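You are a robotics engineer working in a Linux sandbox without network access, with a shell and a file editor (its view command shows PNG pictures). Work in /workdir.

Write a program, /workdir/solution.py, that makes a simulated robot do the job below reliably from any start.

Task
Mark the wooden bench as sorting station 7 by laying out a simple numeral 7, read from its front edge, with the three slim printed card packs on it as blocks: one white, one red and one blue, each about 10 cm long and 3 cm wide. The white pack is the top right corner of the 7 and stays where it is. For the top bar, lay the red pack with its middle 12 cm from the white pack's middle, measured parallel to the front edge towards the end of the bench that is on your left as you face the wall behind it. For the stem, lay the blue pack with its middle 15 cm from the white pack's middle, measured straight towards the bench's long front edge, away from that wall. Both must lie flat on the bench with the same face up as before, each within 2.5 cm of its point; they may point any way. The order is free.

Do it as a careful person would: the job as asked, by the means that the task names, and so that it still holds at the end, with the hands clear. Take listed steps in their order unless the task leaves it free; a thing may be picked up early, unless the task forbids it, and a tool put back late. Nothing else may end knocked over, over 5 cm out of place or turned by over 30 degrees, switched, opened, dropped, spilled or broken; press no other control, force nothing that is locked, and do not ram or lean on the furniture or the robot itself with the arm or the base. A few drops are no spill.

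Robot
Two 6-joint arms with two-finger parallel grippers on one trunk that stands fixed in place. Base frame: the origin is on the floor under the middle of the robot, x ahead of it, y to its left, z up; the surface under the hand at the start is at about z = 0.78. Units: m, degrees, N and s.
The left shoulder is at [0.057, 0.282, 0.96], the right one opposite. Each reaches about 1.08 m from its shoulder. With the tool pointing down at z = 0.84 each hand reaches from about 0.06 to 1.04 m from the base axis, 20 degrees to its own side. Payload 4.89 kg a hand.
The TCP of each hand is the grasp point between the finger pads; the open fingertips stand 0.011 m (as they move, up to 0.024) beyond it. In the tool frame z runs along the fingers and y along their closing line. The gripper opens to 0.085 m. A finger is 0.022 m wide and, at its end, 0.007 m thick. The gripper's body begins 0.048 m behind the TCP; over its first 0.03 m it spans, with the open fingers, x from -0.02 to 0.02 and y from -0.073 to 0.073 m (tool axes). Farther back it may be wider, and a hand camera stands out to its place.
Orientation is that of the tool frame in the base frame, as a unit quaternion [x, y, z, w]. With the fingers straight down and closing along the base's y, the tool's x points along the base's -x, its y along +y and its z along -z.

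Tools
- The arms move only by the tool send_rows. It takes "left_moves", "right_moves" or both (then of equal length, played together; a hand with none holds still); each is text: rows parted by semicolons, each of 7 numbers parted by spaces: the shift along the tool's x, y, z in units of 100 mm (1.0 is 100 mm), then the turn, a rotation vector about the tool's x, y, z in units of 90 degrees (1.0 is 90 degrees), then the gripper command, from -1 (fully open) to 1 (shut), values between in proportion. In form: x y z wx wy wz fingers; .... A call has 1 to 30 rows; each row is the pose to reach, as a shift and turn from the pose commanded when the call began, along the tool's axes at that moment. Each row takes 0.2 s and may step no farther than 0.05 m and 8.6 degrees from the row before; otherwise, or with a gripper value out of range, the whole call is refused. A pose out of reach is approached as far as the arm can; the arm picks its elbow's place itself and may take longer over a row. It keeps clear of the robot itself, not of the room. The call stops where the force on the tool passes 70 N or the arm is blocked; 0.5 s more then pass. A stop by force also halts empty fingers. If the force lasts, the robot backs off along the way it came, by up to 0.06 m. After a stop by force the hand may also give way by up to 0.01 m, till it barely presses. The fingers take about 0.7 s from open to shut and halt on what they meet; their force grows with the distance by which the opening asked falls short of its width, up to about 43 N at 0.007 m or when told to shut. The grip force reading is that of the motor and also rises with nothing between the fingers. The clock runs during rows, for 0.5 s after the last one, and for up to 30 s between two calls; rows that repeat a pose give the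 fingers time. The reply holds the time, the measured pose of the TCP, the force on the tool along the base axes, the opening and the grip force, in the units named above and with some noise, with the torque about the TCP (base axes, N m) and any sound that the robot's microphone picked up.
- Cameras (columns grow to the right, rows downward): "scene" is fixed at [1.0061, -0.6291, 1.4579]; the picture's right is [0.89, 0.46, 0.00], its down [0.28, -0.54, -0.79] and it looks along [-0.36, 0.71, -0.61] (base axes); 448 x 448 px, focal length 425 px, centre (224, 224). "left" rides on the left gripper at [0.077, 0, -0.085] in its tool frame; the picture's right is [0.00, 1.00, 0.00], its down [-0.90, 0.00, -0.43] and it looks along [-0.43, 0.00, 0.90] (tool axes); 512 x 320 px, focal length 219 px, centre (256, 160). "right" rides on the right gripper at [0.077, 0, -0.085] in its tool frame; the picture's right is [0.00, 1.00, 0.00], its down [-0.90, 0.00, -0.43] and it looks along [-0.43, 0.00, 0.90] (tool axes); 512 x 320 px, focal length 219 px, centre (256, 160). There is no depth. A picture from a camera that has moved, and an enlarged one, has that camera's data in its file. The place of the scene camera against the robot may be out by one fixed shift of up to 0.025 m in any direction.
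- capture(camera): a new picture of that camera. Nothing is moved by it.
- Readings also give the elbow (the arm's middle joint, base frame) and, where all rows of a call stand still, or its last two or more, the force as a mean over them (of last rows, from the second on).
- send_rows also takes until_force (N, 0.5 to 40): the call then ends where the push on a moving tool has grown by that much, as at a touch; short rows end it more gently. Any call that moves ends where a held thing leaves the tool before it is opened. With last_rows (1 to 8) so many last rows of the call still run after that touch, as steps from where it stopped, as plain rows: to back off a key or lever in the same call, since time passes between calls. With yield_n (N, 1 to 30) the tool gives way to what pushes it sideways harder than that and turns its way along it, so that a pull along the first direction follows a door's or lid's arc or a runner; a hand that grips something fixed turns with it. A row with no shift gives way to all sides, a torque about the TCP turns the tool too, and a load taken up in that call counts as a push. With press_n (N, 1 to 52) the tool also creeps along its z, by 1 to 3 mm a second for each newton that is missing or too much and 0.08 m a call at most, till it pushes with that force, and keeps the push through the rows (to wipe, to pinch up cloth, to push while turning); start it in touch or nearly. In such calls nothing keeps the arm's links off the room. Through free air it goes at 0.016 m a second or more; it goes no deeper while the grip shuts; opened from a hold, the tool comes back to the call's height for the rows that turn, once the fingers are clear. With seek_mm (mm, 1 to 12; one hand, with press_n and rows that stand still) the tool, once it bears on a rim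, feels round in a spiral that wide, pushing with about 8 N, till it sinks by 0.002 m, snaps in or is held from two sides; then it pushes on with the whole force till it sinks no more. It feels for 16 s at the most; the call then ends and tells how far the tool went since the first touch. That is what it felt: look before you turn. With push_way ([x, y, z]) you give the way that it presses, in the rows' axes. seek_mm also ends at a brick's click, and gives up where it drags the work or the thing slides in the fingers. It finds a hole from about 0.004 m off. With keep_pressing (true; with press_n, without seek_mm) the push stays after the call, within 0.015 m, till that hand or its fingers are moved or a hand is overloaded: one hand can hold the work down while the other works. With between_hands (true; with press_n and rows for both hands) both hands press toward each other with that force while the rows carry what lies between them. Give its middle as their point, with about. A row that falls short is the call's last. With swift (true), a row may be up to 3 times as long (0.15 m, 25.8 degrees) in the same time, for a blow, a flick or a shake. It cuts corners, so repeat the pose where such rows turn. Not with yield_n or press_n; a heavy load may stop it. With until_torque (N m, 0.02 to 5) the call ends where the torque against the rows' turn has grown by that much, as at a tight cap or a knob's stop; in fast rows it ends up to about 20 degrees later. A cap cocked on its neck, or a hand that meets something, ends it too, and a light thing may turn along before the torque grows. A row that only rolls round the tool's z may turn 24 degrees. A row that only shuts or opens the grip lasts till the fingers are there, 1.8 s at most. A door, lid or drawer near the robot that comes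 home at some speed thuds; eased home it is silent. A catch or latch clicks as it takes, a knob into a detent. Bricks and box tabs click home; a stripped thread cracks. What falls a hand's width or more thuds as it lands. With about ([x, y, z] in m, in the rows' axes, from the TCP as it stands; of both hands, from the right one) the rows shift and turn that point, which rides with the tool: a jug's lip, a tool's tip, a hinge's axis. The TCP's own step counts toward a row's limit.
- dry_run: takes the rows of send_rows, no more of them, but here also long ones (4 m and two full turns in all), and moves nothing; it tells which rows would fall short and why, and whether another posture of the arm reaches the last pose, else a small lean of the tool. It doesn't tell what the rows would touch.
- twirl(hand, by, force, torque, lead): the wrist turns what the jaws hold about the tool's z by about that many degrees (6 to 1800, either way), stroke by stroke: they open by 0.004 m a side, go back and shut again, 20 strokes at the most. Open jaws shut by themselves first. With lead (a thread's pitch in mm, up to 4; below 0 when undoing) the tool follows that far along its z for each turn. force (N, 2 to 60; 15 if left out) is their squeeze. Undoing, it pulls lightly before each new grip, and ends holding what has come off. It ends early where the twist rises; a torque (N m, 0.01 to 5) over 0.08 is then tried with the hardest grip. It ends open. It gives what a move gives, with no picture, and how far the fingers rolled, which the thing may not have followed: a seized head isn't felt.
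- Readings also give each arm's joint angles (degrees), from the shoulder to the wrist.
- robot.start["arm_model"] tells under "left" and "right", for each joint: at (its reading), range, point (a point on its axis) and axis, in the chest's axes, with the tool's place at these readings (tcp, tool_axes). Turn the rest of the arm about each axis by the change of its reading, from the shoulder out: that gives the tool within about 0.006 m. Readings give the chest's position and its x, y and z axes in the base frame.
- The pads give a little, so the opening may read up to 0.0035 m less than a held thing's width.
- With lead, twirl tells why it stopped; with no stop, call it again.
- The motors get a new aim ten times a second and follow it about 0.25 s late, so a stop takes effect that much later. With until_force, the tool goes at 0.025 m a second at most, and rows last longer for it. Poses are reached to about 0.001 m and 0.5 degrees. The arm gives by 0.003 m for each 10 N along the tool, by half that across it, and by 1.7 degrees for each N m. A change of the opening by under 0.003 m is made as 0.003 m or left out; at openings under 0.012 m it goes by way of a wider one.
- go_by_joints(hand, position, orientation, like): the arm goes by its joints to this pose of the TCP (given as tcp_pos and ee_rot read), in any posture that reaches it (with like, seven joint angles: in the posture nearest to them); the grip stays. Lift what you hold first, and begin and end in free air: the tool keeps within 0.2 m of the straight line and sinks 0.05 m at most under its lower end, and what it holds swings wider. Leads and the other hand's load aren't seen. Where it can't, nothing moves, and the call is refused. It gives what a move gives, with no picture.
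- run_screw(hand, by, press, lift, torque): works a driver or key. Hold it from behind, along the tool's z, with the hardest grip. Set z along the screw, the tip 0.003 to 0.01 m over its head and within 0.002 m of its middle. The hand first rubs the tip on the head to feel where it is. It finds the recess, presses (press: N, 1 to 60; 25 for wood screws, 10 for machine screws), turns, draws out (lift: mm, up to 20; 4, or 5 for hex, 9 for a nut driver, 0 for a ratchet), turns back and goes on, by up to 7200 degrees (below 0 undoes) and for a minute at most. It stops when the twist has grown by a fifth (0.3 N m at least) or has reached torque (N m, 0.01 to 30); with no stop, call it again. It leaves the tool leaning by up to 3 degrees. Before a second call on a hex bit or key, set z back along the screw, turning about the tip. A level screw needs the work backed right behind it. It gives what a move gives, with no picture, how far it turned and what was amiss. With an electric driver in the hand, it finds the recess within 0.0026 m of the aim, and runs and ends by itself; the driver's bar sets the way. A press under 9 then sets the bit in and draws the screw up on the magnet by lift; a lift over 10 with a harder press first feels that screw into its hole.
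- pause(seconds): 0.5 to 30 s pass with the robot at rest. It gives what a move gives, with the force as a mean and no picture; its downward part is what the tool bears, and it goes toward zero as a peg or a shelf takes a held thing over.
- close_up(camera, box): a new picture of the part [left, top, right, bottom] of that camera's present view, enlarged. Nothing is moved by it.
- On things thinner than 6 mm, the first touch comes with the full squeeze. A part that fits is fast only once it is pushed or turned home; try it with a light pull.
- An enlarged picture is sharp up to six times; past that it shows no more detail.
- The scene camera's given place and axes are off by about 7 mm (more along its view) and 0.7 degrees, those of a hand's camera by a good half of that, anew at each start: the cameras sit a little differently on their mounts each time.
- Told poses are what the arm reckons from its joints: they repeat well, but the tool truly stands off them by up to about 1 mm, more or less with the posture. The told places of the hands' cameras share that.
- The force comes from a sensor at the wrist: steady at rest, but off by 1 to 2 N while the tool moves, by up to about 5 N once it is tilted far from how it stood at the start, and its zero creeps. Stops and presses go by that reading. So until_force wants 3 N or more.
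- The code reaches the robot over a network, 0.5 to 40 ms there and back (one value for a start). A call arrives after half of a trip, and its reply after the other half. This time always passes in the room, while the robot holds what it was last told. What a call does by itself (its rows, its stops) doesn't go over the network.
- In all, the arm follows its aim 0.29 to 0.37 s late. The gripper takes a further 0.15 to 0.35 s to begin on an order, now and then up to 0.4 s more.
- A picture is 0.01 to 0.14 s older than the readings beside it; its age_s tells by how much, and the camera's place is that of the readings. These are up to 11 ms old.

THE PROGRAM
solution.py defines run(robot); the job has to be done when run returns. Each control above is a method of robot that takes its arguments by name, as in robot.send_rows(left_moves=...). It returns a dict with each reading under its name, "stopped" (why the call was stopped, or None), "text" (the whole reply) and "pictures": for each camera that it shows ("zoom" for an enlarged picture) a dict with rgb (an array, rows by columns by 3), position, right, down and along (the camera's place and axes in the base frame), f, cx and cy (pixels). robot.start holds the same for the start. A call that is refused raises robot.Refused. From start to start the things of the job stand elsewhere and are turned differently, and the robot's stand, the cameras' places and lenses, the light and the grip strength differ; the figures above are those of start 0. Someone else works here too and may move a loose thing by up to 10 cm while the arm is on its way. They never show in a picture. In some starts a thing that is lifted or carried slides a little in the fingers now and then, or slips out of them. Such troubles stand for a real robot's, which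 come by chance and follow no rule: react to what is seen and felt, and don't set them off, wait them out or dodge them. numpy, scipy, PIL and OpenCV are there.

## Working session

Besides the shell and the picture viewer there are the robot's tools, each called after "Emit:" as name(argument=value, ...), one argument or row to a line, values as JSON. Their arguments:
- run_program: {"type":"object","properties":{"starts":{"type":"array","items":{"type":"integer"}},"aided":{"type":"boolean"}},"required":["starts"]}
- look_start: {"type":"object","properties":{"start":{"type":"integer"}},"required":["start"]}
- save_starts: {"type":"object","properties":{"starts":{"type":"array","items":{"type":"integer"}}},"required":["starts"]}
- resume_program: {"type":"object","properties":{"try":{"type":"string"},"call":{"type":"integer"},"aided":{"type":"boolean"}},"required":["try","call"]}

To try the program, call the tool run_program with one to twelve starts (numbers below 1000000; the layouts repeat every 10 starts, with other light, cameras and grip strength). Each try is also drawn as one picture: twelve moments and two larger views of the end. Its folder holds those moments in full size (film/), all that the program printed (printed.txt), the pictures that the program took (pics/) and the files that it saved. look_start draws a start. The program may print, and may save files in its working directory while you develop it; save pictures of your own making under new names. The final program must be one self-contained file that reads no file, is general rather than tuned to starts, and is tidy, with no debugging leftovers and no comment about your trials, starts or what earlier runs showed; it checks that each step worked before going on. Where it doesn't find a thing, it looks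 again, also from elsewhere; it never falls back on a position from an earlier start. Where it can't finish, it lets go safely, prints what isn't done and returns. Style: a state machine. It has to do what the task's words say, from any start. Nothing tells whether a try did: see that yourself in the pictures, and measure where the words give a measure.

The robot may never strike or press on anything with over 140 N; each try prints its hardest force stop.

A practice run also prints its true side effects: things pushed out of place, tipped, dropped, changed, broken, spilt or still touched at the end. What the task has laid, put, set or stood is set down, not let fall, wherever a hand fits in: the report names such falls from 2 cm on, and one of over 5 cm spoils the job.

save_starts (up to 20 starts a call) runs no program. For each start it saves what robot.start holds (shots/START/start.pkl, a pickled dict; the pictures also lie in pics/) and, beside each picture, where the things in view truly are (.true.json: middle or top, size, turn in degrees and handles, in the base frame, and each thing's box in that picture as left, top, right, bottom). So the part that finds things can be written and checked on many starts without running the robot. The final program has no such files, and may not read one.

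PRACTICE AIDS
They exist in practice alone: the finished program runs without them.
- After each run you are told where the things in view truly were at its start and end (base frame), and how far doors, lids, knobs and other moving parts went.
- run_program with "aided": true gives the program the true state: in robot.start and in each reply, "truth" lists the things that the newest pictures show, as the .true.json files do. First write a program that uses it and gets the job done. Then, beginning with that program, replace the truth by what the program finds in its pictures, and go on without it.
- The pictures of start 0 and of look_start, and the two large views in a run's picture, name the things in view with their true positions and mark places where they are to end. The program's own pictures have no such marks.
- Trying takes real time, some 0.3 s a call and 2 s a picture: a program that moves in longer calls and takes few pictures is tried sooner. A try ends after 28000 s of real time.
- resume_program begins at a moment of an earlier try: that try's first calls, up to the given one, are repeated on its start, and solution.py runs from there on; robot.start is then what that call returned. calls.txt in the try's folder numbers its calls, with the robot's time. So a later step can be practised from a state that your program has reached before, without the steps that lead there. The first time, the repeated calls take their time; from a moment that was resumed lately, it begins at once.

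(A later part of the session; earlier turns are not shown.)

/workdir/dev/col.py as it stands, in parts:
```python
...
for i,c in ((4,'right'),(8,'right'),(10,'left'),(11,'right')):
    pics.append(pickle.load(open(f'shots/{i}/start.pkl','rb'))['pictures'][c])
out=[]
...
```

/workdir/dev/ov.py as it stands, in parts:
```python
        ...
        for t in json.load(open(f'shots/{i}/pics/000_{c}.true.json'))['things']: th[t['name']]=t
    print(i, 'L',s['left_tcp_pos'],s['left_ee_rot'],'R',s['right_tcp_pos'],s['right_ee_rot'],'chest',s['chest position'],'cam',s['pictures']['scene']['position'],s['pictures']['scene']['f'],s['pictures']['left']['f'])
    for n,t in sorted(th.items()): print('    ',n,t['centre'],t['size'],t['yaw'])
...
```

View /workdir/dev/a.png

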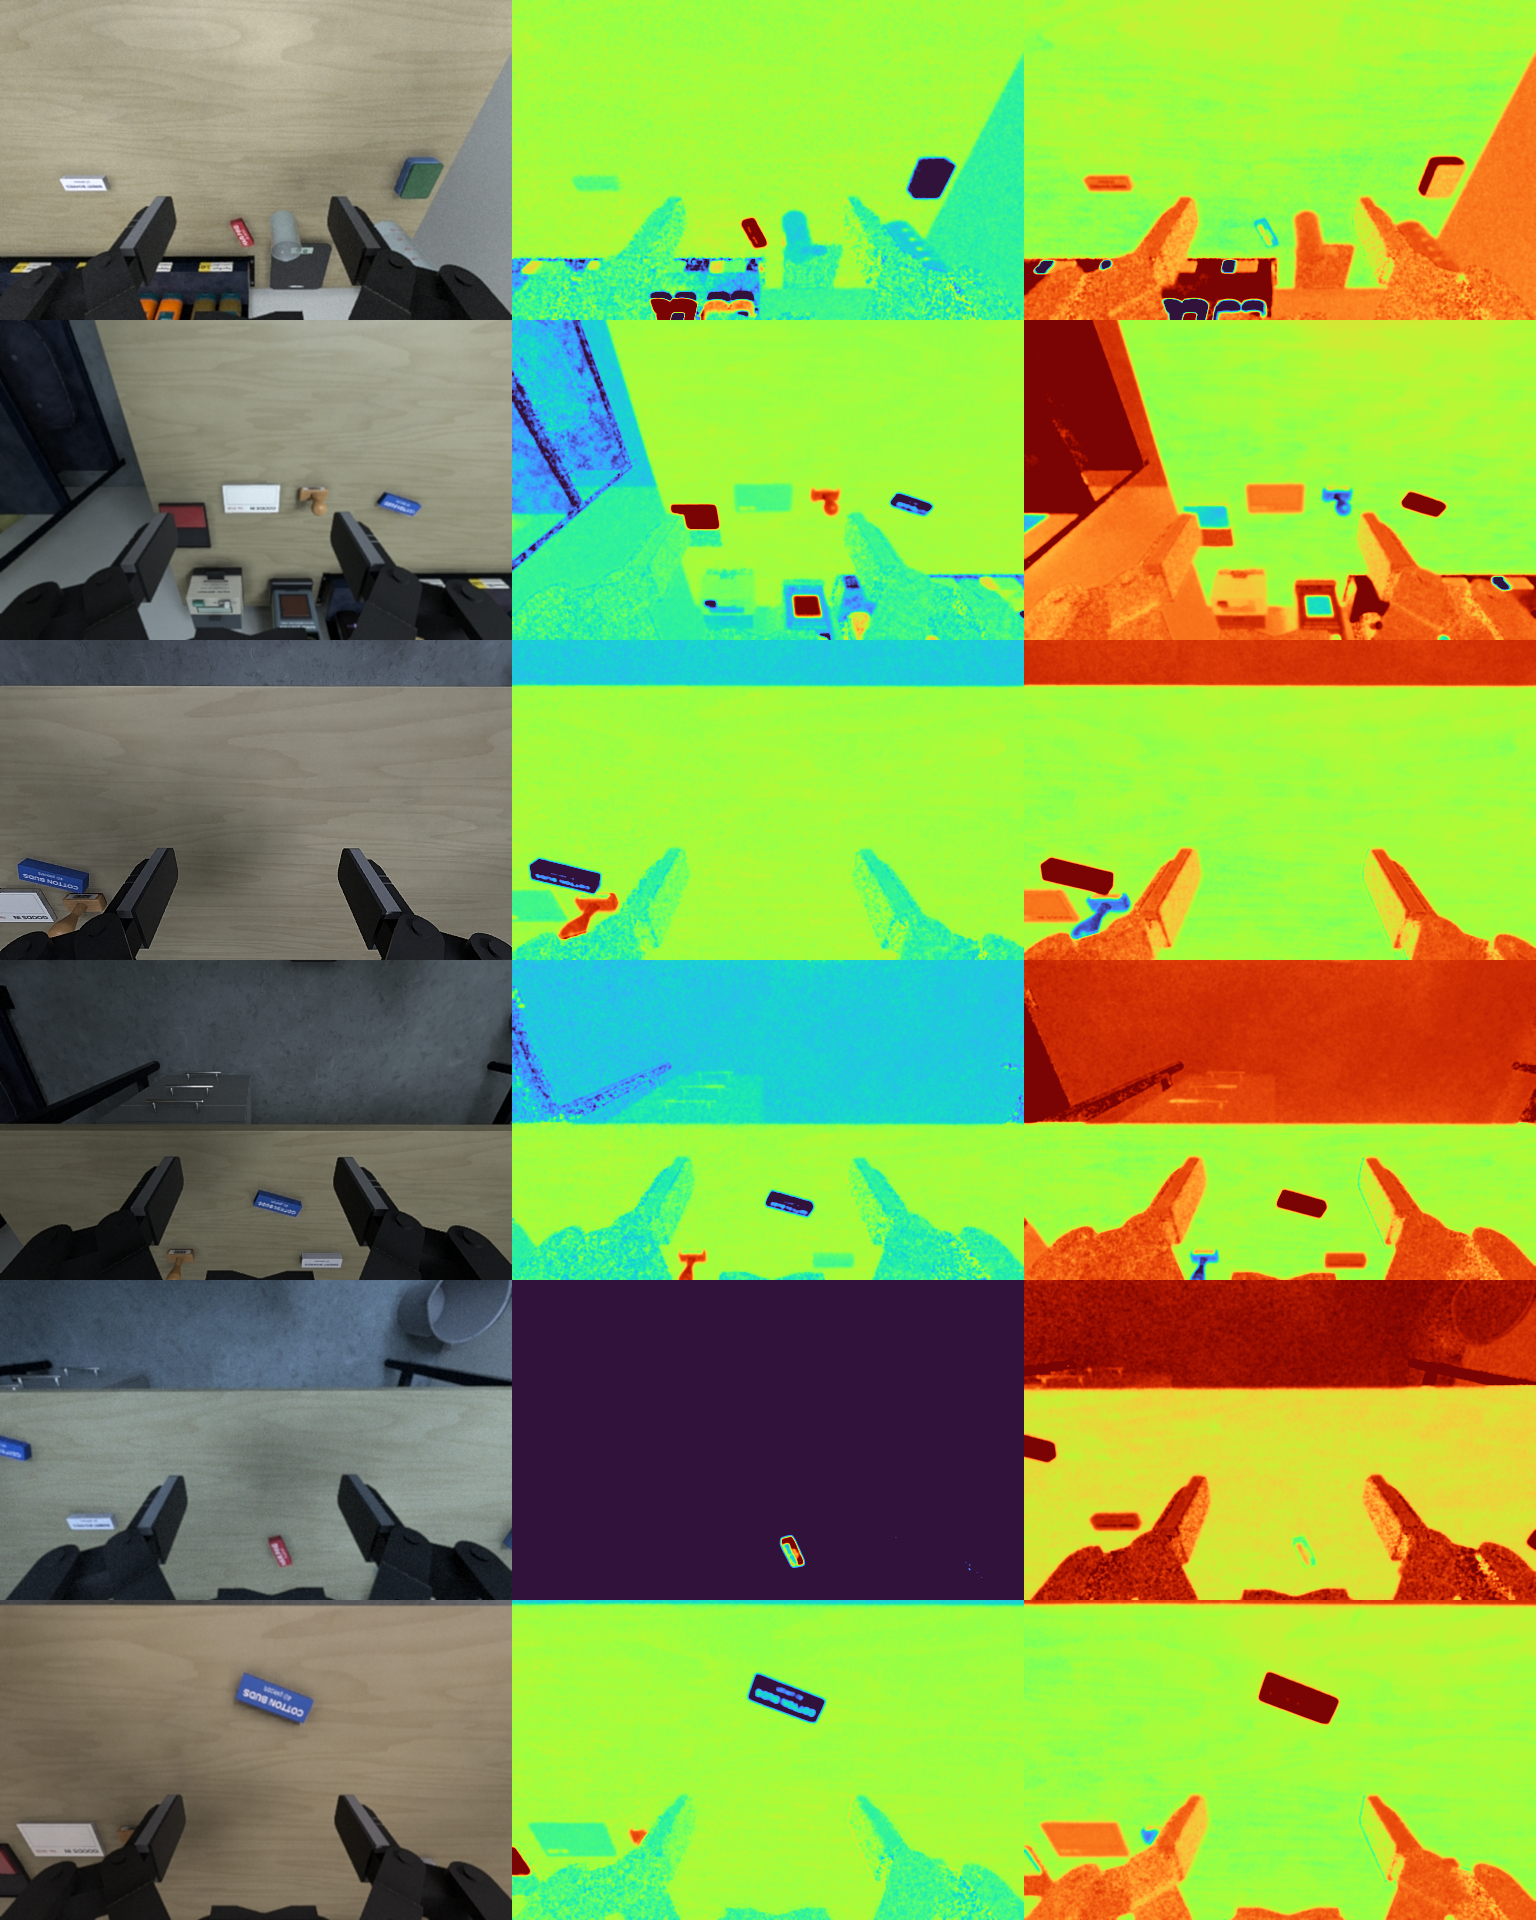

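```bash
cd /workdir; cat > solution.py <<'E'
"""Lay out a numeral 7 on the bench with the white, the red and the blue pack.

A hand pose is an array (x, y, z, heading, tilt) of the TCP, in metres and
radians. The fingers close along a level line across the heading, and the tilt
leans them about that line, so a pack held by its sides stays flat.
"""
from dataclasses import dataclass
from itertools import product

import cv2
import numpy as np
from scipy import ndimage, optimize
from scipy.spatial.transform import Rotation

HANDS = {"left": 1.0, "right": -1.0}          # the sign of y on each hand's side
COLOURS = ("white", "red", "blue")
GOALS = {"red": (0.0, 0.12), "blue": (-0.15, 0.0)}   # from the white pack: to the wall, to the left
PACK = np.array([0.095, 0.032, 0.016])        # length, width, height
BENCH_Z = 0.78                                # nominal; corrected by touch
AIM, TOLERANCE = 0.012, 0.025                 # a pack farther off than AIM is laid again
MAX_ROUNDS = 14

FULL_OPENING = 0.085
READY_OPENING = 0.056                         # for straddling a pack
FINGER_HALF_WIDTH = 0.011
TIP_GAP = 0.002                               # fingertips over the bench while they grip
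LOW, HOVER, CARRY = 0.025, 0.075, 0.035       # heights of the approach and of the carry

# Hand poses (x, |y|, height over the bench, tilt in degrees) to look from.
SURVEY_POSES = ((0.64, 0.20, 0.37, 0), (0.78, 0.20, 0.37, 12), (0.64, 0.55, 0.37, 5))
SEARCH_POSES = ((0.84, 0.60, 0.37, 5), (0.88, 0.36, 0.37, 8), (0.84, 0.18, 0.33, 0),
                (0.74, 0.30, 0.33, -15), SURVEY_POSES[-1])


# ---------------------------------------------------------------- geometry

def wrap(angle, period=2 * np.pi):
    return (angle + period / 2) % period - period / 2


def direction(angle):
    return np.stack([np.cos(angle), np.sin(angle)], -1)


def turned(xy, angle):
    """Plane vectors turned by an angle."""
    xy = np.asarray(xy, float)
    return xy[..., :1] * direction(angle) + xy[..., 1:2] * direction(angle + np.pi / 2)


def tool_axes(pose):
    """Rotation matrices whose columns are the tool's x, y and z."""
    ch, sh = np.cos(pose[..., 3]), np.sin(pose[..., 3])
    ct, st = np.cos(pose[..., 4]), np.sin(pose[..., 4])
    return np.stack([np.stack([-ct * ch, -ct * sh, -st], -1),
                     np.stack([-sh, ch, np.zeros_like(ch)], -1),
                     np.stack([st * ch, st * sh, -ct], -1)], -1)


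def raised(pose, height):
    return pose + np.array([0, 0, height, 0, 0])


def hover_over(pose):
    """The pose lifted clear of a pack and drawn back along the fingers."""
    back = raised(pose, LOW)
    back[..., :3] -= HOVER * tool_axes(pose)[..., 2]
    return back


def tip_length(opening):
    """How far the fingertips stand beyond the TCP."""
    return np.interp(opening, [0.0, 0.032, 0.043, 0.055, 0.068, 0.085],
                     [0.024, 0.0231, 0.0221, 0.020, 0.0166, 0.011])


def tip_depth(tilt, opening):
    """How far the lowest corner of the fingertips lies under the TCP."""
    return tip_length(opening) * np.cos(tilt) + FINGER_HALF_WIDTH * np.abs(np.sin(tilt))


def grip_pose(xy, heading, tilt, shift, bench_z):
    """The pose that grips a pack at xy, `shift` along it from its middle."""
    heading, tilt, shift = np.broadcast_arrays(heading, tilt, shift)
    ahead = shift - tip_length(PACK[1]) * np.sin(tilt)
    x, y = np.moveaxis(xy + ahead[..., None] * direction(heading), -1, 0)
    return np.stack([x, y, bench_z + TIP_GAP + tip_depth(tilt, PACK[1]), heading, tilt], -1)


def hand_balls(opening):
    """Balls (x, y, z, radius in the tool frame) that cover the hand, fingers first."""
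    y, tip = opening / 2, tip_length(opening)
    finger = [(-0.005, y + 0.004, tip - 0.006, 0.007), (0.005, y + 0.004, tip - 0.006, 0.007),
              (0, y + 0.007, tip - 0.024, 0.013), (0, y + 0.013, tip - 0.046, 0.019),
              (0, 0.030 + y / 2, -0.058, 0.022)]
    body = [(0, 0, -0.070, 0.030), (0, 0, -0.110, 0.044), (0, 0, -0.160, 0.046),
            (0, 0, -0.210, 0.052), (0, 0, -0.265, 0.062),
            (0.080, 0, -0.098, 0.025), (-0.048, 0, -0.105, 0.028)]
    return np.array([(a, s * b, c, r) for a, b, c, r in finger for s in (1, -1)] + body)


FINGER_BALLS = 8
PACK_CORNERS = np.array(list(product((-0.5, 0.5), (-0.5, 0.5), (-0.5, 0.5)))) * PACK
PACK_RIM = np.array(list(product(np.linspace(-0.5, 0.5, 7), (-0.5, 0.5)))) * PACK[:2]


def steps(path, stride=0.04, turn=np.radians(7)):
    """The poses after the first one along a path, in steps that fit a row."""
    poses = []
    for a, b in zip(path, path[1:]):
        change = b - a
        count = max(np.linalg.norm(change[:3]) / stride, np.hypot(*change[3:]) / turn, 1)
        poses += list(np.linspace(a, b, int(np.ceil(count)) + 1)[1:])
    return np.array(poses)


class Arm:
    """The reach of one arm, from the robot's own model of it."""
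    MIN_SPARE, MAX_ROLL = 0.008, np.radians(168)

    def __init__(self, start, hand):
        model = start["arm_model"][hand]
        point, axis = np.array(model["point"]), np.array(model["axis"])
        across = axis[1]
        in_plane = point - np.outer(point @ across, across)
        self.hand, self.side = hand, HANDS[hand]
        self.base = point[0] + start["chest position"]
        self.span = (np.linalg.norm(in_plane[3] - in_plane[1])
                     + np.linalg.norm(in_plane[4] - in_plane[3]))
        self.offset = (point[6] - point[0]) @ across
        self.wrist = abs((point[6] - point[4]) @ axis[5])
        self.length = abs((model["tcp"] - point[5]) @ axis[6])

    def posture(self, pose):
        """The reach left to spare and the roll of the last joint."""
        x, y, z = np.moveaxis(tool_axes(pose), -1, 0)
        wrist = pose[..., :3] - self.length * z - self.base
        radius = np.maximum(np.hypot(wrist[..., 0], wrist[..., 1]), abs(self.offset))
        pan = np.arctan2(wrist[..., 1], wrist[..., 0]) - np.arcsin(self.offset / radius)
        across = np.stack([-np.sin(pan), np.cos(pan), np.zeros_like(pan)], -1)
        link = np.cross(z, across)
        link /= np.linalg.norm(link, axis=-1, keepdims=True)
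        used = np.linalg.norm(wrist - self.wrist * link - self.offset * across, axis=-1)
        return self.span - used, np.arctan2((link * y).sum(-1), -(link * x).sum(-1))

    def reaches(self, pose):
        spare, roll = self.posture(pose)
        return (spare > self.MIN_SPARE) & (np.abs(roll) < self.MAX_ROLL)

    def follows(self, poses):
        """Whether the arm can pass through these poses in turn."""
        roll = self.posture(poses)[1]
        return self.reaches(poses).all() and (np.abs(np.diff(roll)) < 1).all()

    def unwound(self, pose):
        """The pose with its heading within half a turn of the arm's own."""
        pose = pose.copy()
        wrist = pose[..., :3] - self.length * tool_axes(pose)[..., 2] - self.base
        pan = (np.arctan2(wrist[..., 1], wrist[..., 0])
               - np.arcsin(self.offset / np.hypot(wrist[..., 0], wrist[..., 1])))
        pose[..., 3] = pan + wrap(pose[..., 3] - pan)
        return pose


# -------------------------------------------------------------- perception

@dataclass
class Pack:
    """A pack that lies flat on the bench."""
    xy: np.ndarray
    yaw: float
    weight: float = 1.0

    def corners(self, bench_z):
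        return np.c_[self.xy + turned(PACK_CORNERS[:, :2], self.yaw),
                     bench_z + PACK[2] / 2 + PACK_CORNERS[:, 2]]

    def distance(self, points, bench_z):
        outside = np.abs(turned(points[..., :2] - self.xy, -self.yaw)) - PACK[:2] / 2
        above = np.maximum(points[..., 2] - bench_z - PACK[2], 0)
        return np.hypot(np.linalg.norm(np.maximum(outside, 0), axis=-1), above)


def mean_pack(packs):
    weights = np.array([pack.weight for pack in packs])
    axis = weights @ direction(2 * np.array([pack.yaw for pack in packs]))
    return Pack(np.average([pack.xy for pack in packs], 0, weights),
                np.arctan2(axis[1], axis[0]) / 2, weights.sum())


class View:
    """A picture, sorted into bare wood and the packs' colours, with the packs it shows."""
    NORMALS = direction(np.linspace(0, 2 * np.pi, 32, endpoint=False))

    def __init__(self, picture, bench_z):
        self.bench_z = bench_z
        self.position, self.f = np.array(picture["position"]), picture["f"]
        self.axes = np.array([picture["right"], picture["down"], picture["along"]])
        self.lens = np.array([[self.f, 0, picture["cx"] - 0.5],
                              [0, self.f, picture["cy"] - 0.5], [0, 0, 1]])
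        self.sort_pixels(picture["rgb"])
        self.packs = {colour: self.find(colour) for colour in COLOURS}

    def project(self, points):
        seen = (points - self.position) @ (self.lens @ self.axes).T
        return seen[..., :2] / np.maximum(seen[..., 2:], 1e-3)

    def on_plane(self, pixels, z):
        """Where the rays of pixels meet the level plane at z."""
        rays = np.c_[pixels, np.ones(len(pixels))] @ np.linalg.inv(self.lens @ self.axes).T
        reach = (z - self.position[2]) / np.minimum(rays[:, 2:], -1e-3)
        return self.position[:2] + reach * rays[:, :2]

    def sort_pixels(self, rgb):
        """Colours are taken relative to the wood, which cancels light and colour cast."""
        log = np.log(cv2.GaussianBlur(rgb.astype(np.float32), (0, 0), 0.8) + 8)
        r, g, b = np.moveaxis(log, -1, 0)
        tones = np.stack([r - g, b - (r + g) / 2, log.mean(-1)], -1)
        rows, columns = np.mgrid[:len(r):4, :r.shape[1]:4].reshape(2, -1)
        x, y = self.on_plane(np.c_[columns, rows], self.bench_z).T
        ahead = (x > 0.62) & (x < 1.15) & (np.abs(y) < 0.75)
        sample = tones[rows, columns][ahead] if ahead.sum() > 200 else tones[rows, columns]
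        wood = np.median(sample[sample[:, 2] >= np.median(sample[:, 2])], 0)
        red, blue, self.light = np.moveaxis(tones - wood, -1, 0)
        self.wood = (np.abs(red) < 0.08) & (np.abs(blue) < 0.10) & (self.light > -1.1)
        self.masks = {
            "red": red + np.minimum(blue, 0) > 0.25,
            "blue": (blue > 0.48) & (red < -0.08),
            "white": (blue > 0.11) & (blue < 0.6) & (np.abs(red) < 0.2) & (self.light > -0.75)}

    def blobs(self, colour):
        """The convex outlines of the solid patches of a colour."""
        mask = cv2.morphologyEx(self.masks[colour].astype(np.uint8), cv2.MORPH_OPEN,
                                np.ones((2, 2), np.uint8), anchor=(0, 0))
        mask = cv2.morphologyEx(self.masks[colour].astype(np.uint8), cv2.MORPH_CLOSE,
                                np.ones((3, 3), np.uint8))
        for contour in cv2.findContours(mask, cv2.RETR_EXTERNAL, cv2.CHAIN_APPROX_SIMPLE)[0]:
            hull = cv2.convexHull(contour)[:, 0]
            if cv2.contourArea(hull) > 60 and mask[self.inside(hull)].mean() > 0.55:
                yield hull

    def inside(self, pixels, grow=0):
        """The mask of the convex hull of pixels, grown by so many pixels."""
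        mask = np.zeros(self.wood.shape, np.uint8)
        hull = cv2.convexHull(np.clip(np.round(pixels), -5000, 5000).astype(np.int32))
        cv2.fillConvexPoly(mask, hull, 1)
        if grow:
            cv2.polylines(mask, [hull], True, 1, 2 * grow)
        return mask > 0

    def fit(self, hull, corners_of, guess):
        """Fit a pack's outline to a patch; gives its parameters and the misfit in pixels."""
        extent = (hull @ self.NORMALS.T).max(0)

        def misfit(values):
            gap = (self.project(corners_of(values)) @ self.NORMALS.T).max(0) - extent
            return gap - np.clip(gap.mean(), -1.0, 1.5)

        result = optimize.least_squares(misfit, guess, x_scale=[0.01, 0.01, 0.2],
                                        loss="soft_l1", max_nfev=30)
        return result.x, np.sqrt(np.mean(result.fun ** 2))

    def find(self, colour):
        """The patches of a colour that have a pack's outline and lie on bare wood."""
        found = []
        for hull in self.blobs(colour):
            ground = self.on_plane(hull, self.bench_z + PACK[2] / 2)
            middle, sides, angle = cv2.minAreaRect(ground.astype(np.float32))
            if not (0.07 < max(sides) < 0.17 and 0.015 < min(sides) < 0.085):
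                continue
            guess = [*middle, np.radians(angle + 90 * (sides[1] > sides[0]))]
            values, misfit = self.fit(
                hull, lambda v: Pack(v[:2], v[2]).corners(self.bench_z), guess)
            distance = np.linalg.norm([*values[:2], self.bench_z] - self.position)
            pack = Pack(values[:2], values[2], distance ** -2 / (1 + misfit ** 2))
            outline = self.project(pack.corners(self.bench_z))
            on_wood = self.wood[self.inside(outline, 6) & ~self.inside(outline, 3)]
            bright = colour != "white" or np.percentile(self.light[self.inside(hull)], 85) > -0.1
            if (misfit < 0.5 + 0.0025 * self.f / distance and self.shows(outline) and bright
                    and on_wood.mean() > 0.6):
                found.append(pack)
        return found

    def shows(self, pixels):
        return bool(((pixels >= 0) & (pixels < self.wood.shape[::-1])).all())

    def open_pixels(self):
        """The mask of the pixels that show nothing but the bench and the packs."""
        clear = self.wood.copy()
        for pack in sum(self.packs.values(), []):
            clear |= self.inside(self.project(pack.corners(self.bench_z)), 4)
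        clear = cv2.medianBlur(clear.astype(np.uint8), 3)
        return cv2.erode(clear, np.ones((3, 3), np.uint8))

    def front_edge(self):
        """Points where the wood ends on the robot's side."""
        wood = cv2.medianBlur(self.wood.astype(np.uint8), 7)
        columns = np.arange(8, wood.shape[1] - 8, 6)
        rows = wood[:, columns].argmax(0)
        return self.on_plane(np.c_[columns, rows][rows > 3], self.bench_z)


def locate(views, colour):
    """The place that the most views agree on for a pack, or None."""
    seen = [pack for view in views for pack in view.packs[colour]]
    groups = [mean_pack([b for b in seen if np.linalg.norm(a.xy - b.xy) < 0.02]) for a in seen]
    return max(groups, key=lambda pack: pack.weight, default=None)


def find_front_edge(views):
    """The front edge as (x where y is 0, the angle of the way to the wall), or None."""
    points = np.vstack([view.front_edge() for view in views])
    best = np.zeros(len(points), bool)
    for angle in np.radians(np.arange(-30, 30.1, 0.5)):
        depth = points @ direction(angle)
        near = np.abs(depth[:, None] - depth) < 0.008
        if near.size and near.sum(1).max() > best.sum():
            best = near[near.sum(1).argmax()]
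    if best.sum() < 30 or np.ptp(points[best, 1]) < 0.4:
        return None
    slope, x = np.polyfit(points[best, 1], points[best, 0], 1)
    return x, -np.arctan(slope)


class Bench:
    """The bench with the packs on it and the distance to whatever else stands there.

    Space is free where some view looks through it onto bare wood.
    """
    ORIGIN, CELL, SHAPE = np.array([0.35, -1.0]), 0.005, (220, 420)
    LAYER, LAYERS = 0.01, 30

    def __init__(self, views, packs, edge, z):
        self.packs, self.z = packs, z
        self.edge_x, self.angle = edge
        cells = np.moveaxis(np.indices(self.SHAPE), 0, -1) * self.CELL + self.ORIGIN
        taken = np.ones((self.LAYERS, *self.SHAPE), bool)
        for view in views:
            clear = view.open_pixels()
            for layer in range(self.LAYERS):
                taken[layer] &= ~self.seen_through(view, clear, z + layer * self.LAYER)
        taken[:, self.inset(cells) < 0.02] = False
        self.field = ndimage.distance_transform_edt(
            ~self.standing(taken), (self.LAYER, self.CELL, self.CELL))

    def seen_through(self, view, clear, z):
        """The cells at height z through which a view sees open pixels."""
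        to_room = np.c_[self.CELL * np.eye(3)[:, :2], [*self.ORIGIN, z] - view.position]
        to_pixels = view.lens @ view.axes @ to_room
        seen = cv2.warpPerspective(clear, to_pixels, self.SHAPE,
                                   flags=cv2.WARP_INVERSE_MAP | cv2.INTER_NEAREST).T
        rows, columns = np.ogrid[:self.SHAPE[0], :self.SHAPE[1]]
        depth = to_pixels[2, 0] * rows + to_pixels[2, 1] * columns + to_pixels[2, 2]
        return (seen > 0) & (depth > 0.03)

    def standing(self, taken):
        """Keep what stands on the bench, bridging thin necks, and fill it from below."""
        foot = ndimage.binary_dilation(taken[0], iterations=2)
        top, air = np.where(taken[0], 0, -1), np.zeros(self.SHAPE, int)
        for layer in range(1, self.LAYERS):
            solid = taken[layer] & foot & (air <= 5)
            top[solid] = layer
            air = np.where(solid, 0, air + 1)
        return np.arange(self.LAYERS)[:, None, None] <= top

    def inset(self, xy):
        """How far points lie behind the front edge."""
        return (xy - [self.edge_x, 0]) @ direction(self.angle)

    def goal(self, colour):
        return self.packs["white"].xy + turned(GOALS[colour], self.angle)

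    def error(self, colour):
        return np.linalg.norm(self.packs[colour].xy - self.goal(colour))

    def distance(self, points, without=None):
        """The distance to the nearest thing, leaving one pack out."""
        index = [(points[..., 2] - self.z) / self.LAYER - 0.5,
                 *np.moveaxis((points[..., :2] - self.ORIGIN) / self.CELL, -1, 0)]
        distance = ndimage.map_coordinates(self.field, index, order=1, mode="nearest")
        distance += np.maximum(index[0] - self.LAYERS, 0) * self.LAYER
        for colour, pack in self.packs.items():
            if colour != without:
                distance = np.minimum(distance, pack.distance(points, self.z))
        return distance

    def hand_room(self, arm, pose, opening, without=None):
        """The hand's clearance from the things, the bench and the parked other hand."""
        balls = hand_balls(opening)
        points = pose[..., None, :3] + balls[:, :3] @ np.swapaxes(tool_axes(pose), -1, -2)
        room = np.minimum(self.distance(points, without),
                          arm.side * points[..., 1] + SURVEY_POSES[-1][1] - 0.12)
        room[..., FINGER_BALLS:] = np.minimum(room, points[..., 2] - self.z)[..., FINGER_BALLS:]
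        return (room - balls[:, 3]).min(-1)

    def pack_room(self, colour, xy, yaw, height):
        """The clearance of a pack at a height over the bench, and its inset from the edge."""
        rim = xy[..., None, :] + turned(PACK_RIM, yaw[..., None])
        z = np.broadcast_to(np.asarray(self.z + height)[..., None, None], (*rim.shape[:-1], 1))
        return self.distance(np.concatenate([rim, z], -1), colour).min(-1), self.inset(rim).min(-1)


# ---------------------------------------------------------------- planning

@dataclass
class Move:
    """One way to take a pack and lay it down again."""
    cost: float
    colour: str
    arm: Arm
    shift: float
    target: np.ndarray
    pick: np.ndarray
    place: np.ndarray


class Planner:
    """Chooses hand, grip and way by reach and clearance."""
    TILTS = np.radians(np.arange(-55, 46, 5))
    SHIFTS = np.linspace(-0.03, 0.03, 7)
    HEADINGS = np.radians(np.arange(0, 360, 15))
    MIN_ROOM, GOOD_ROOM, RELAY_COST = 0.003, 0.03, 4.0

    def __init__(self, arms, bench):
        self.arms, self.bench = arms, bench

    def crowding(self, room):
        return np.where(room < self.MIN_ROOM, np.inf,
                        (np.maximum(self.GOOD_ROOM - room, 0) / 0.01) ** 2)

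    def pose_cost(self, arm, colour, pose):
        """The cost of coming down to gripping poses; infinite where that can't be done."""
        hover = hover_over(pose)
        way = np.stack([pose, raised(pose, CARRY), (raised(pose, LOW) + hover) / 2, hover], -2)
        spare, roll = arm.posture(way)
        able = arm.reaches(way).all(-1) & (np.ptp(roll, axis=-1) < 1)
        cost = np.full(able.shape, np.inf)
        if able.any():
            room = self.bench.hand_room(arm, way[able], READY_OPENING, colour).min(-1)
            cost[able] = (self.crowding(room) + 0.3 * np.abs(roll[able][:, 0])
                          + (np.maximum(0.04 - spare[able].min(-1), 0) / 0.02) ** 2)
        return cost

    def moves(self, colour, pack, target, count=12):
        """The cheapest grips that take a pack to a target, cheapest first."""
        bench, found = self.bench, []
        room = bench.pack_room(colour, target, self.HEADINGS, 0.0)[0]
        for arm, heading in product(self.arms, (pack.yaw, pack.yaw + np.pi)):
            tilt, shift = (grid.ravel() for grid in np.meshgrid(self.TILTS, self.SHIFTS))
            pick = arm.unwound(grip_pose(pack.xy, heading, tilt, shift, bench.z))
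            cost = (self.pose_cost(arm, colour, pick)
                    + (tilt / np.radians(25)) ** 2 + (shift / 0.015) ** 2)
            able = np.isfinite(cost)
            if not able.any():
                continue
            pick, cost, tilt, shift = pick[able], cost[able], tilt[able], shift[able]
            place = arm.unwound(
                grip_pose(target, self.HEADINGS, tilt[:, None], shift[:, None], bench.z))
            cost = (cost[:, None] + self.pose_cost(arm, colour, place) + self.crowding(room)
                    + 0.4 * np.abs(place[..., 3] - pick[:, None, 3]))
            for index in np.argsort(cost, axis=None)[:count]:
                i, j = np.unravel_index(index, cost.shape)
                if np.isfinite(cost[i, j]):
                    found.append(Move(cost[i, j], colour, arm, shift[i], target,
                                      pick[i], place[i, j]))
        return sorted(found, key=lambda move: move.cost)

    def direct(self, colour, pack, target):
        """The cheapest move to a target for which there is also a way to carry."""
        return next((move for move in self.moves(colour, pack, target)
                     if self.carry_route(move, raised(move.pick, CARRY)) is not None), None)

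    def staging_spots(self, colour):
        """Free spots in front, where both hands reach, nearest to the pack's way first."""
        bench = self.bench
        spots = np.array([[bench.edge_x, 0] + turned((inset, y), bench.angle) for inset, y in
                          product(np.arange(0.11, 0.28, 0.04), np.arange(-0.2, 0.21, 0.05))])
        room = bench.distance(np.c_[spots, np.full(len(spots), bench.z)], colour)
        spots = spots[room > 0.085]
        for other in GOALS:
            spots = spots[np.linalg.norm(spots - bench.goal(other), axis=1) > 0.11]
        stretch = np.max([np.linalg.norm(spots - arm.base[:2], axis=1) for arm in self.arms], 0)
        way = sum(np.linalg.norm(spots - end, axis=1)
                  for end in (bench.packs[colour].xy, bench.goal(colour)))
        return spots[np.argsort(way + 4 * np.maximum(stretch - 0.84, 0))]

    def best(self, colour):
        """The next move of a pack: to its goal, or to where a better grip can be taken."""
        pack, goal = self.bench.packs[colour], self.bench.goal(colour)
        best = self.direct(colour, pack, goal)
        if best is not None and best.cost < 2 * self.RELAY_COST:
            return best
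        for spot in self.staging_spots(colour)[:2]:
            first = self.direct(colour, pack, spot)
            second = first and self.direct(colour, Pack(spot, first.place[3]), goal)
            if second:
                first.cost += second.cost + self.RELAY_COST
                if best is None or first.cost < best.cost:
                    best = first
        return best

    def aside(self, colour):
        """A move that only takes a pack out of the way."""
        pack = self.bench.packs[colour]
        spots = [spot for spot in self.staging_spots(colour)
                 if np.linalg.norm(spot - pack.xy) > 0.05]
        return next(filter(None, (self.direct(colour, pack, spot) for spot in spots[:3])), None)

    def route(self, arm, start, end, rises, room_of):
        """The first roomy way between two poses, drawn in or raised as needed, or None."""
        best, best_room = None, self.MIN_ROOM
        wanted = min(0.015, room_of(np.array([start, end])).min() - 0.002)
        for rise, pull in product(rises, (0.0, 0.06, 0.12, 0.2)):
            vias = np.array([start, end])
            inward = arm.base[:2] - vias[:, :2]
            vias[:, :2] += pull * inward / np.linalg.norm(inward, axis=1, keepdims=True)
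            vias[:, 2] = np.maximum(vias[:, 2], vias[:, 2].min() + rise)
            path = [start, *vias, end] if rise or pull else [start, end]
            poses = steps(path, 0.01, np.radians(4))
            if arm.follows(poses):
                room = room_of(poses).min()
                if room >= max(wanted, self.MIN_ROOM):
                    return path[1:]
                if room > best_room:
                    best, best_room = path[1:], room
        return best

    def free_route(self, arm, start, end):
        """A way for the empty hand."""
        return self.route(arm, start, end, (0.12, 0.2, 0.28, 0.0),
                          lambda poses: self.bench.hand_room(arm, poses, FULL_OPENING) - 0.01)

    def carry_route(self, move, start):
        """A way for the held pack that stays low and over the bench."""
        end = raised(move.place, CARRY)
        middle = turned(move.target - move.place[:2], -move.place[3])

        def pack_room(poses):
            xy = poses[:, :2] + turned(middle, poses[:, 3])
            return self.bench.pack_room(move.colour, xy, poses[:, 3], poses[:, 2] - move.place[2])

        least_inset = min(0.04, pack_room(np.array([start, end]))[1].min() - 0.015)

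        def room_of(poses):
            room, inset = pack_room(poses)
            hand = self.bench.hand_room(move.arm, poses, PACK[1], move.colour)
            return np.where(inset < least_inset, 0.0, np.minimum(room, hand))

        return self.route(move.arm, start, end, (0.0, 0.03, 0.07, 0.12), room_of)


# ------------------------------------------------------------------ motion

class Hands:
    """Moves the hands through poses and keeps their latest readings."""

    def __init__(self, robot):
        self.robot, self.readings = robot, robot.start
        self.arms = {hand: Arm(robot.start, hand) for hand in HANDS}
        self.asked = dict.fromkeys(HANDS, FULL_OPENING)

    def frame(self, hand):
        return (np.array(self.readings[f"{hand}_tcp_pos"]),
                Rotation.from_quat(self.readings[f"{hand}_ee_rot"]).as_matrix())

    def pose(self, hand):
        position, axes = self.frame(hand)
        heading = np.arctan2(-axes[0, 1], axes[1, 1])
        tilt = np.arctan2(axes[:2, 2] @ direction(heading), -axes[2, 2])
        return self.arms[hand].unwound(np.array([*position, heading, tilt]))

    def opening(self, hand):
        return self.readings[f"{hand}_opening"]

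    def holds(self, hand):
        return (self.readings[f"{hand}_finger_force"] > 4
                and self.opening(hand) > max(self.asked[hand], PACK[1] - 0.009))

    def rows(self, hand, poses):
        position, axes = self.frame(hand)
        shifts = (poses[:, :3] - position) @ axes / 0.1
        turns = Rotation.from_matrix(axes.T @ tool_axes(poses)).as_rotvec() / (np.pi / 2)
        fingers = np.full(len(poses), 1 - 2 * self.asked[hand] / FULL_OPENING)
        return "; ".join(" ".join(f"{value:.4f}" for value in row)
                         for row in np.c_[shifts, turns, fingers])

    def play(self, poses, **options):
        """Play equally long lists of poses by hand; gives why it stopped, or None."""
        count = len(next(iter(poses.values())))
        for first in range(0, count, 24):
            self.readings = self.robot.send_rows(
                **{f"{hand}_moves": self.rows(hand, part[first:first + 24])
                   for hand, part in poses.items()}, **options)
            if self.readings["stopped"]:
                return self.readings["stopped"]
        return None

    def follow(self, paths, stride=0.04):
        """Move each hand along its path; true if they all arrived."""
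        poses = {hand: steps([self.pose(hand), *path], stride) for hand, path in paths.items()}
        count = max(map(len, poses.values())) + 1
        stopped = self.play({hand: np.pad(part, ((0, count - len(part)), (0, 0)), "edge")
                             for hand, part in poses.items()})
        if stopped:
            print("A move was stopped:", stopped)
        return not stopped and all(
            np.linalg.norm(self.pose(hand)[:3] - path[-1][:3]) < 0.015
            for hand, path in paths.items())

    def lower(self, hand, end, force):
        """Move slowly to a pose; true if the hand met something on the way."""
        poses = steps([self.pose(hand), end], 0.0025)
        return bool(self.play({hand: poses}, until_force=force))

    def set_fingers(self, hand, opening):
        self.asked[hand] = opening
        self.play({hand: np.array([self.pose(hand)] * 2)})


# ----------------------------------------------------------- state machine

class Job:
    """Each state is a method that gives the next state, or None at the end."""

    def __init__(self, robot):
        self.robot, self.hands = robot, Hands(robot)
        self.bench_z, self.edge = BENCH_Z, None
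        self.views, self.bench, self.planner, self.move = [], None, None, None
        self.rounds, self.trouble = 0, None

    def run(self):
        state = self.survey
        while state:
            print(f"[{self.hands.readings['clock']:6.1f} s] {state.__name__}")
            state = state()

    def look(self, camera):
        return View(self.robot.capture(camera=camera)["pictures"][camera], self.bench_z)

    def lookout(self, hand, spot):
        x, y, height, tilt = spot
        return np.array([x, HANDS[hand] * y, self.bench_z + height, 0, np.radians(tilt)])

    def look_from(self, spots):
        self.hands.asked = dict.fromkeys(HANDS, FULL_OPENING)
        for spot in spots:
            self.hands.follow({hand: [self.lookout(hand, spot)] for hand in HANDS})
            self.views += [self.look(hand) for hand in HANDS]

    def read_views(self):
        """Build the model of the bench from the views; gives what wasn't found."""
        packs = {colour: locate(self.views, colour) for colour in COLOURS}
        self.edge = self.edge or find_front_edge(self.views)
        missing = [f"the {colour} pack" for colour in COLOURS if packs[colour] is None]
        missing += ["the front edge"] * (self.edge is None)
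        if not missing:
            self.bench = Bench(self.views, packs, self.edge, self.bench_z)
            self.planner = Planner(self.hands.arms.values(), self.bench)
            print("   ", {c: (p.xy.round(4).tolist(), round(float(np.degrees(p.yaw)), 1)) for c, p in packs.items()}, self.edge)  # DEV
        return missing

    def survey(self):
        """Look over the whole bench; this leaves both hands high up at their sides."""
        self.views, self.bench = [], None
        self.look_from(SURVEY_POSES)
        return self.search if self.read_views() else self.choose

    def search(self):
        """Look again from other places."""
        self.look_from(SEARCH_POSES)
        missing = self.read_views()
        if missing:
            self.trouble = "could not find " + " or ".join(missing)
            return self.report
        return self.choose

    def choose(self):
        """Plan the next move of a pack that isn't at its point."""
        self.rounds += 1
        todo = [colour for colour in GOALS if self.bench.error(colour) > AIM]
        if not todo:
            return self.report
        if self.rounds > MAX_ROUNDS:
            self.trouble = "too many attempts"
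            return self.report
        self.move = next(filter(None, map(self.planner.best, todo)), None)
        if self.move is None and len(todo) > 1:
            self.move = next(filter(None, map(self.planner.aside, todo)), None)
        if self.move is None:
            self.trouble = "no clear way to move the " + " or the ".join(todo) + " pack"
            return self.report
        m = self.move; print("   ", m.colour, m.arm.hand, "cost %.1f shift %.3f tilt %.0f head %.0f -> %.0f" % (m.cost, m.shift, *np.degrees([m.pick[4], m.pick[3], m.place[3]])), m.target.round(3))  # DEV
        return self.approach

    def approach(self):
        """Hover over the pack and check that it still lies where it was seen."""
        move, hand = self.move, self.move.arm.hand
        path = self.planner.free_route(move.arm, self.hands.pose(hand), hover_over(move.pick))
        self.hands.asked[hand] = READY_OPENING
        if path is None or not self.hands.follow({hand: path}):
            return self.withdraw
        known, seen = self.bench.packs[move.colour], locate([self.look(hand)], move.colour)
        print("    seen", seen)  # DEV
        if (seen is None or np.linalg.norm(seen.xy - known.xy) > 0.018
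                or abs(wrap(seen.yaw - known.yaw, np.pi)) > np.radians(10)):
            print(f"The {move.colour} pack is not where it was.")
            return self.withdraw
        heading = move.pick[3] + wrap(seen.yaw - known.yaw, np.pi) / 2
        move.pick = grip_pose((seen.xy + known.xy) / 2, heading, move.pick[4], move.shift,
                              self.bench_z)
        return self.descend

    def descend(self):
        """Straddle the pack, feeling for the bench with the fingertips."""
        move, hand = self.move, self.move.arm.hand
        if not self.hands.follow({hand: [raised(move.pick, LOW)]}, 0.025):
            return self.back_out
        touched = self.hands.lower(hand, raised(move.pick, -0.018), 4)
        pose = self.hands.pose(hand)
        felt = pose[2] - tip_depth(pose[4], self.hands.opening(hand))
        print("    felt", felt, pose - move.pick)  # DEV
        if not touched or abs(felt - self.bench_z) > 0.008:
            print("The fingertips did not come down on the bench.")
            return self.back_out
        for planned in (move.pick, move.place):
            planned[2] = felt + TIP_GAP + tip_depth(planned[4], PACK[1])
        self.bench_z = felt
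        return self.grasp if self.hands.follow({hand: [move.pick]}) else self.back_out

    def grasp(self):
        """Close just far enough to hold the pack without crushing it."""
        hand = self.move.arm.hand
        for squeeze in (0.003, 0.006):
            self.hands.set_fingers(hand, PACK[1] - squeeze)
            r = self.hands.readings; print("    grip", r[hand + "_opening"], r[hand + "_finger_force"], r[hand + "_contact_force"])  # DEV
            if self.hands.holds(hand):
                self.look(hand)  # DEV
                return self.carry
        print("The fingers closed on nothing.")
        return self.release

    def carry(self):
        """Lift the pack a little and take it over its target."""
        move, hand = self.move, self.move.arm.hand
        lifted = raised(move.pick, CARRY)
        path = self.planner.carry_route(move, lifted)
        if path is None:
            return self.release
        for leg, stride in (([lifted], 0.012), (path, 0.025)):
            arrived = self.hands.follow({hand: leg}, stride)
            r = self.hands.readings; print("    leg", r[hand + "_opening"], r[hand + "_finger_force"], r[hand + "_contact_force"])  # DEV
            self.look(hand)  # DEV
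            if not self.hands.holds(hand):
                print("The pack slipped out.")
                return self.release
            if not arrived:
                break
        return self.set_down

    def set_down(self):
        """Lower the pack until the bench bears it."""
        move, hand = self.move, self.move.arm.hand
        end = move.place.copy()
        if np.linalg.norm(self.hands.pose(hand)[:2] - end[:2]) > 0.015:
            end = self.hands.pose(hand)
        end[2] = move.place[2] - 0.008
        self.hands.lower(hand, end, 4)
        print("    down", self.hands.pose(hand) - move.place, self.hands.readings["stopped"])  # DEV
        self.look(hand)  # DEV
        return self.release

    def release(self):
        """Open the fingers and check that they are free."""
        hand = self.move.arm.hand
        for _ in range(3):
            self.hands.set_fingers(hand, READY_OPENING)
            if self.hands.opening(hand) > READY_OPENING - 0.005:
                break
        return self.back_out

    def back_out(self):
        """Rise from around the pack."""
        hand = self.move.arm.hand
        pose = self.hands.pose(hand)
        self.hands.follow({hand: [raised(pose, LOW), hover_over(pose)]}, 0.02)
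        return self.withdraw

    def withdraw(self):
        """Take the hand up to where the next survey begins."""
        arm = self.move.arm
        start, end = self.hands.pose(arm.hand), self.lookout(arm.hand, SURVEY_POSES[0])
        path = self.planner.free_route(arm, start, end)
        self.hands.follow({arm.hand: path or [raised(start, 0.1), end]})
        return self.survey

    def report(self):
        """Say what is done and what isn't."""
        if self.trouble:
            print("Stopped:", self.trouble)
        for colour in GOALS:
            if self.bench is None:
                print(f"Not done: the {colour} pack's place could not be checked.")
            else:
                error = self.bench.error(colour)
                print(f"{'Done' if error < TOLERANCE else 'Not done'}: the {colour} pack lies "
                      f"{1000 * error:.0f} mm from its point.")
        return None


def run(robot):
    Job(robot).run()
E
cat > dev/tdet.py <<'E'
import sys; sys.path.insert(0,'.')
import pickle, json, numpy as np, time, solution as S
N={'white':'pack of emery boards','red':'pack of hair pins','blue':'pack of cotton buds'}
for i in range(20):
    s=pickle.load(open(f'shots/{i}/start.pkl','rb'))
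    th={}
    for c in ('scene','left','right'):
        for t in json.load(open(f'shots/{i}/pics/000_{c}.true.json'))['things']: th[t['name']]=t
    line=f'{i:2d} '
    for c in ('scene','left','right'):
        t0=time.time(); v=S.View(s['pictures'][c],0.78)
        line+=f'| {c} '
        for col in N:
            for p in v.packs[col]:
                t=th[N[col]]; e=(p.xy-t['centre'][:2])*1000; a=np.degrees(S.wrap(p.yaw-np.radians(t['yaw']),np.pi))
                line+=f'{col[0]}({e[0]:.0f},{e[1]:.0f},{a:.0f}) '
    print(line,'%.2f'%(time.time()-t0))
a=S.Arm(s,'left'); print(vars(a)); print(vars(S.Arm(s,'right')))
for p,q in (([0.8004, 0.2009, 0.8598,0,np.radians(30)],93.5),([0.6997, 0.5505, 1.1205,0,np.radians(5)],74.2)):
    sp,roll=a.posture(np.array(p)); d=a.span-sp
    print(np.degrees(np.arccos((d*d-.425**2-.392**2)/(2*.425*.392))),q,np.degrees(roll))
E
python3 dev/tdet.py
```

```text
 0 | scene w(-26,11,-1) r(-29,0,2) b(-23,9,0) b(208,1094,-88) | left r(-2,-5,-0) | right b(3,-1,1)  0.02
 1 | scene w(7,-28,-1) r(5,-23,-0) b(5,-35,-1) | left | right b(6,-2,0)  0.04
 2 | scene w(-7,-6,-1) r(-1,-12,-0) b(-8,-1,-0) | left | right w(6,-4,-3)  0.03
 3 | scene w(1,17,-1) r(1,16,-0) b(2,17,-2) | left r(-1,2,0) | right w(13,4,0) b(11,3,-1)  0.03
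 4 | scene w(-21,-1,0) r(-20,-2,-1) b(-18,-4,-1) | left r(6,4,-1) | right b(6,-6,-1)  0.02
 5 | scene w(15,-24,-1) r(15,-29,2) b(18,-20,-1) | left w(-3,1,6) r(-1,3,0) | right r(8,3,-1) b(8,-3,-0)  0.02
 6 | scene w(-14,11,1) r(-13,9,-1) b(-13,15,-0) | left r(12,0,1) | right b(-1,-1,1)  0.04
 7 | scene w(-6,-5,-0) r(-2,-14,-3) b(-7,-3,-1) | left r(-6,-5,-0) | right b(1,-1,0)  0.03
 8 | scene w(6,26,-2) r(12,30,-0) b(4,24,-1) | left | right w(4,1,1) b(4,1,0)  0.02
 9 | scene w(-13,5,0) r(-14,-8,0) b(-17,7,-1) | left | right b(-4,0,0)  0.02
10 | scene w(-3,6,0) r(-10,-2,1) b(0,4,1) | left w(2,1,0) r(-5,2,1) | right w(10,7,-5) b(5,6,1)  0.03
11 | scene w(-19,27,-0) r(-18,28,-0) b(-21,24,-0) | left | right b(2,0,0)  0.04
12 | scene w(3,-25,0) r(1,-31,1) b(8,-27,1) | left | right  0.03
13 | scene w(-7,0,1) r(-5,-2,-0) b(-6,2,-0) | left r(-11,-2,-0) | right b(9,1,0)  0.03
14 | scene w(-5,-34,1) r(-4,-38,-0) b(-1,-31,0) | left w(0,-9,-0) r(-0,-7,-0) | right  0.02
15 | scene w(-7,-17,-1) r(-7,-23,-1) b(-3,-13,-1) | left | right r(7,-6,-0) b(1,-3,-1)  0.03
16 | scene w(23,9,-0) r(23,8,-0) b(24,11,-0) | left r(0,-5,1) | right b(4,8,1)  0.03
17 | scene w(6,-21,2) r(7,-21,0) b(8,-20,0) | left r(-3,-5,1) b(0,-7,2) | right r(5,-1,-1) b(3,-1,-0)  0.02
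18 | scene w(-6,17,-0) r(-6,14,-1) b(-6,17,0) | left r(8,-2,0) | right  0.03
19 | scene w(-9,5,1) r(-5,7,-1) b(-10,6,-1) | left w(5,0,-1) | right b(9,-6,-1)  0.02
{'hand': 'left', 'side': 1.0, 'base': array([0.0599, 0.42  , 0.96  ]), 'span': np.float64(0.8169098939453114), 'offset': np.float64(-0.1339562), 'wrist': np.float64(0.10004090999999997), 'length': np.float64(0.24201384)}
{'hand': 'right', 'side': -1.0, 'base': array([ 0.0599, -0.42  ,  0.96  ]), 'span': np.float64(0.8170319256256828), 'offset': np.float64(0.13362753), 'wrist': np.float64(0.09994299000000004), 'length': np.float64(0.24198936999999998)}
93.62576375772797 93.5 -6.691184715900814
74.46608722848774 74.2 24.059749142296457
```

```bash
cd /workdir; python3 - <<'E'
s=open('solution.py').read()
s=s.replace('''        mask = cv2.morphologyEx(self.masks[colour].astype(np.uint8), cv2.MORPH_OPEN,
                                np.ones((2, 2), np.uint8), anchor=(0, 0))
''','')
open('solution.py','w').write(s)
E
```

```text
(no output)
```

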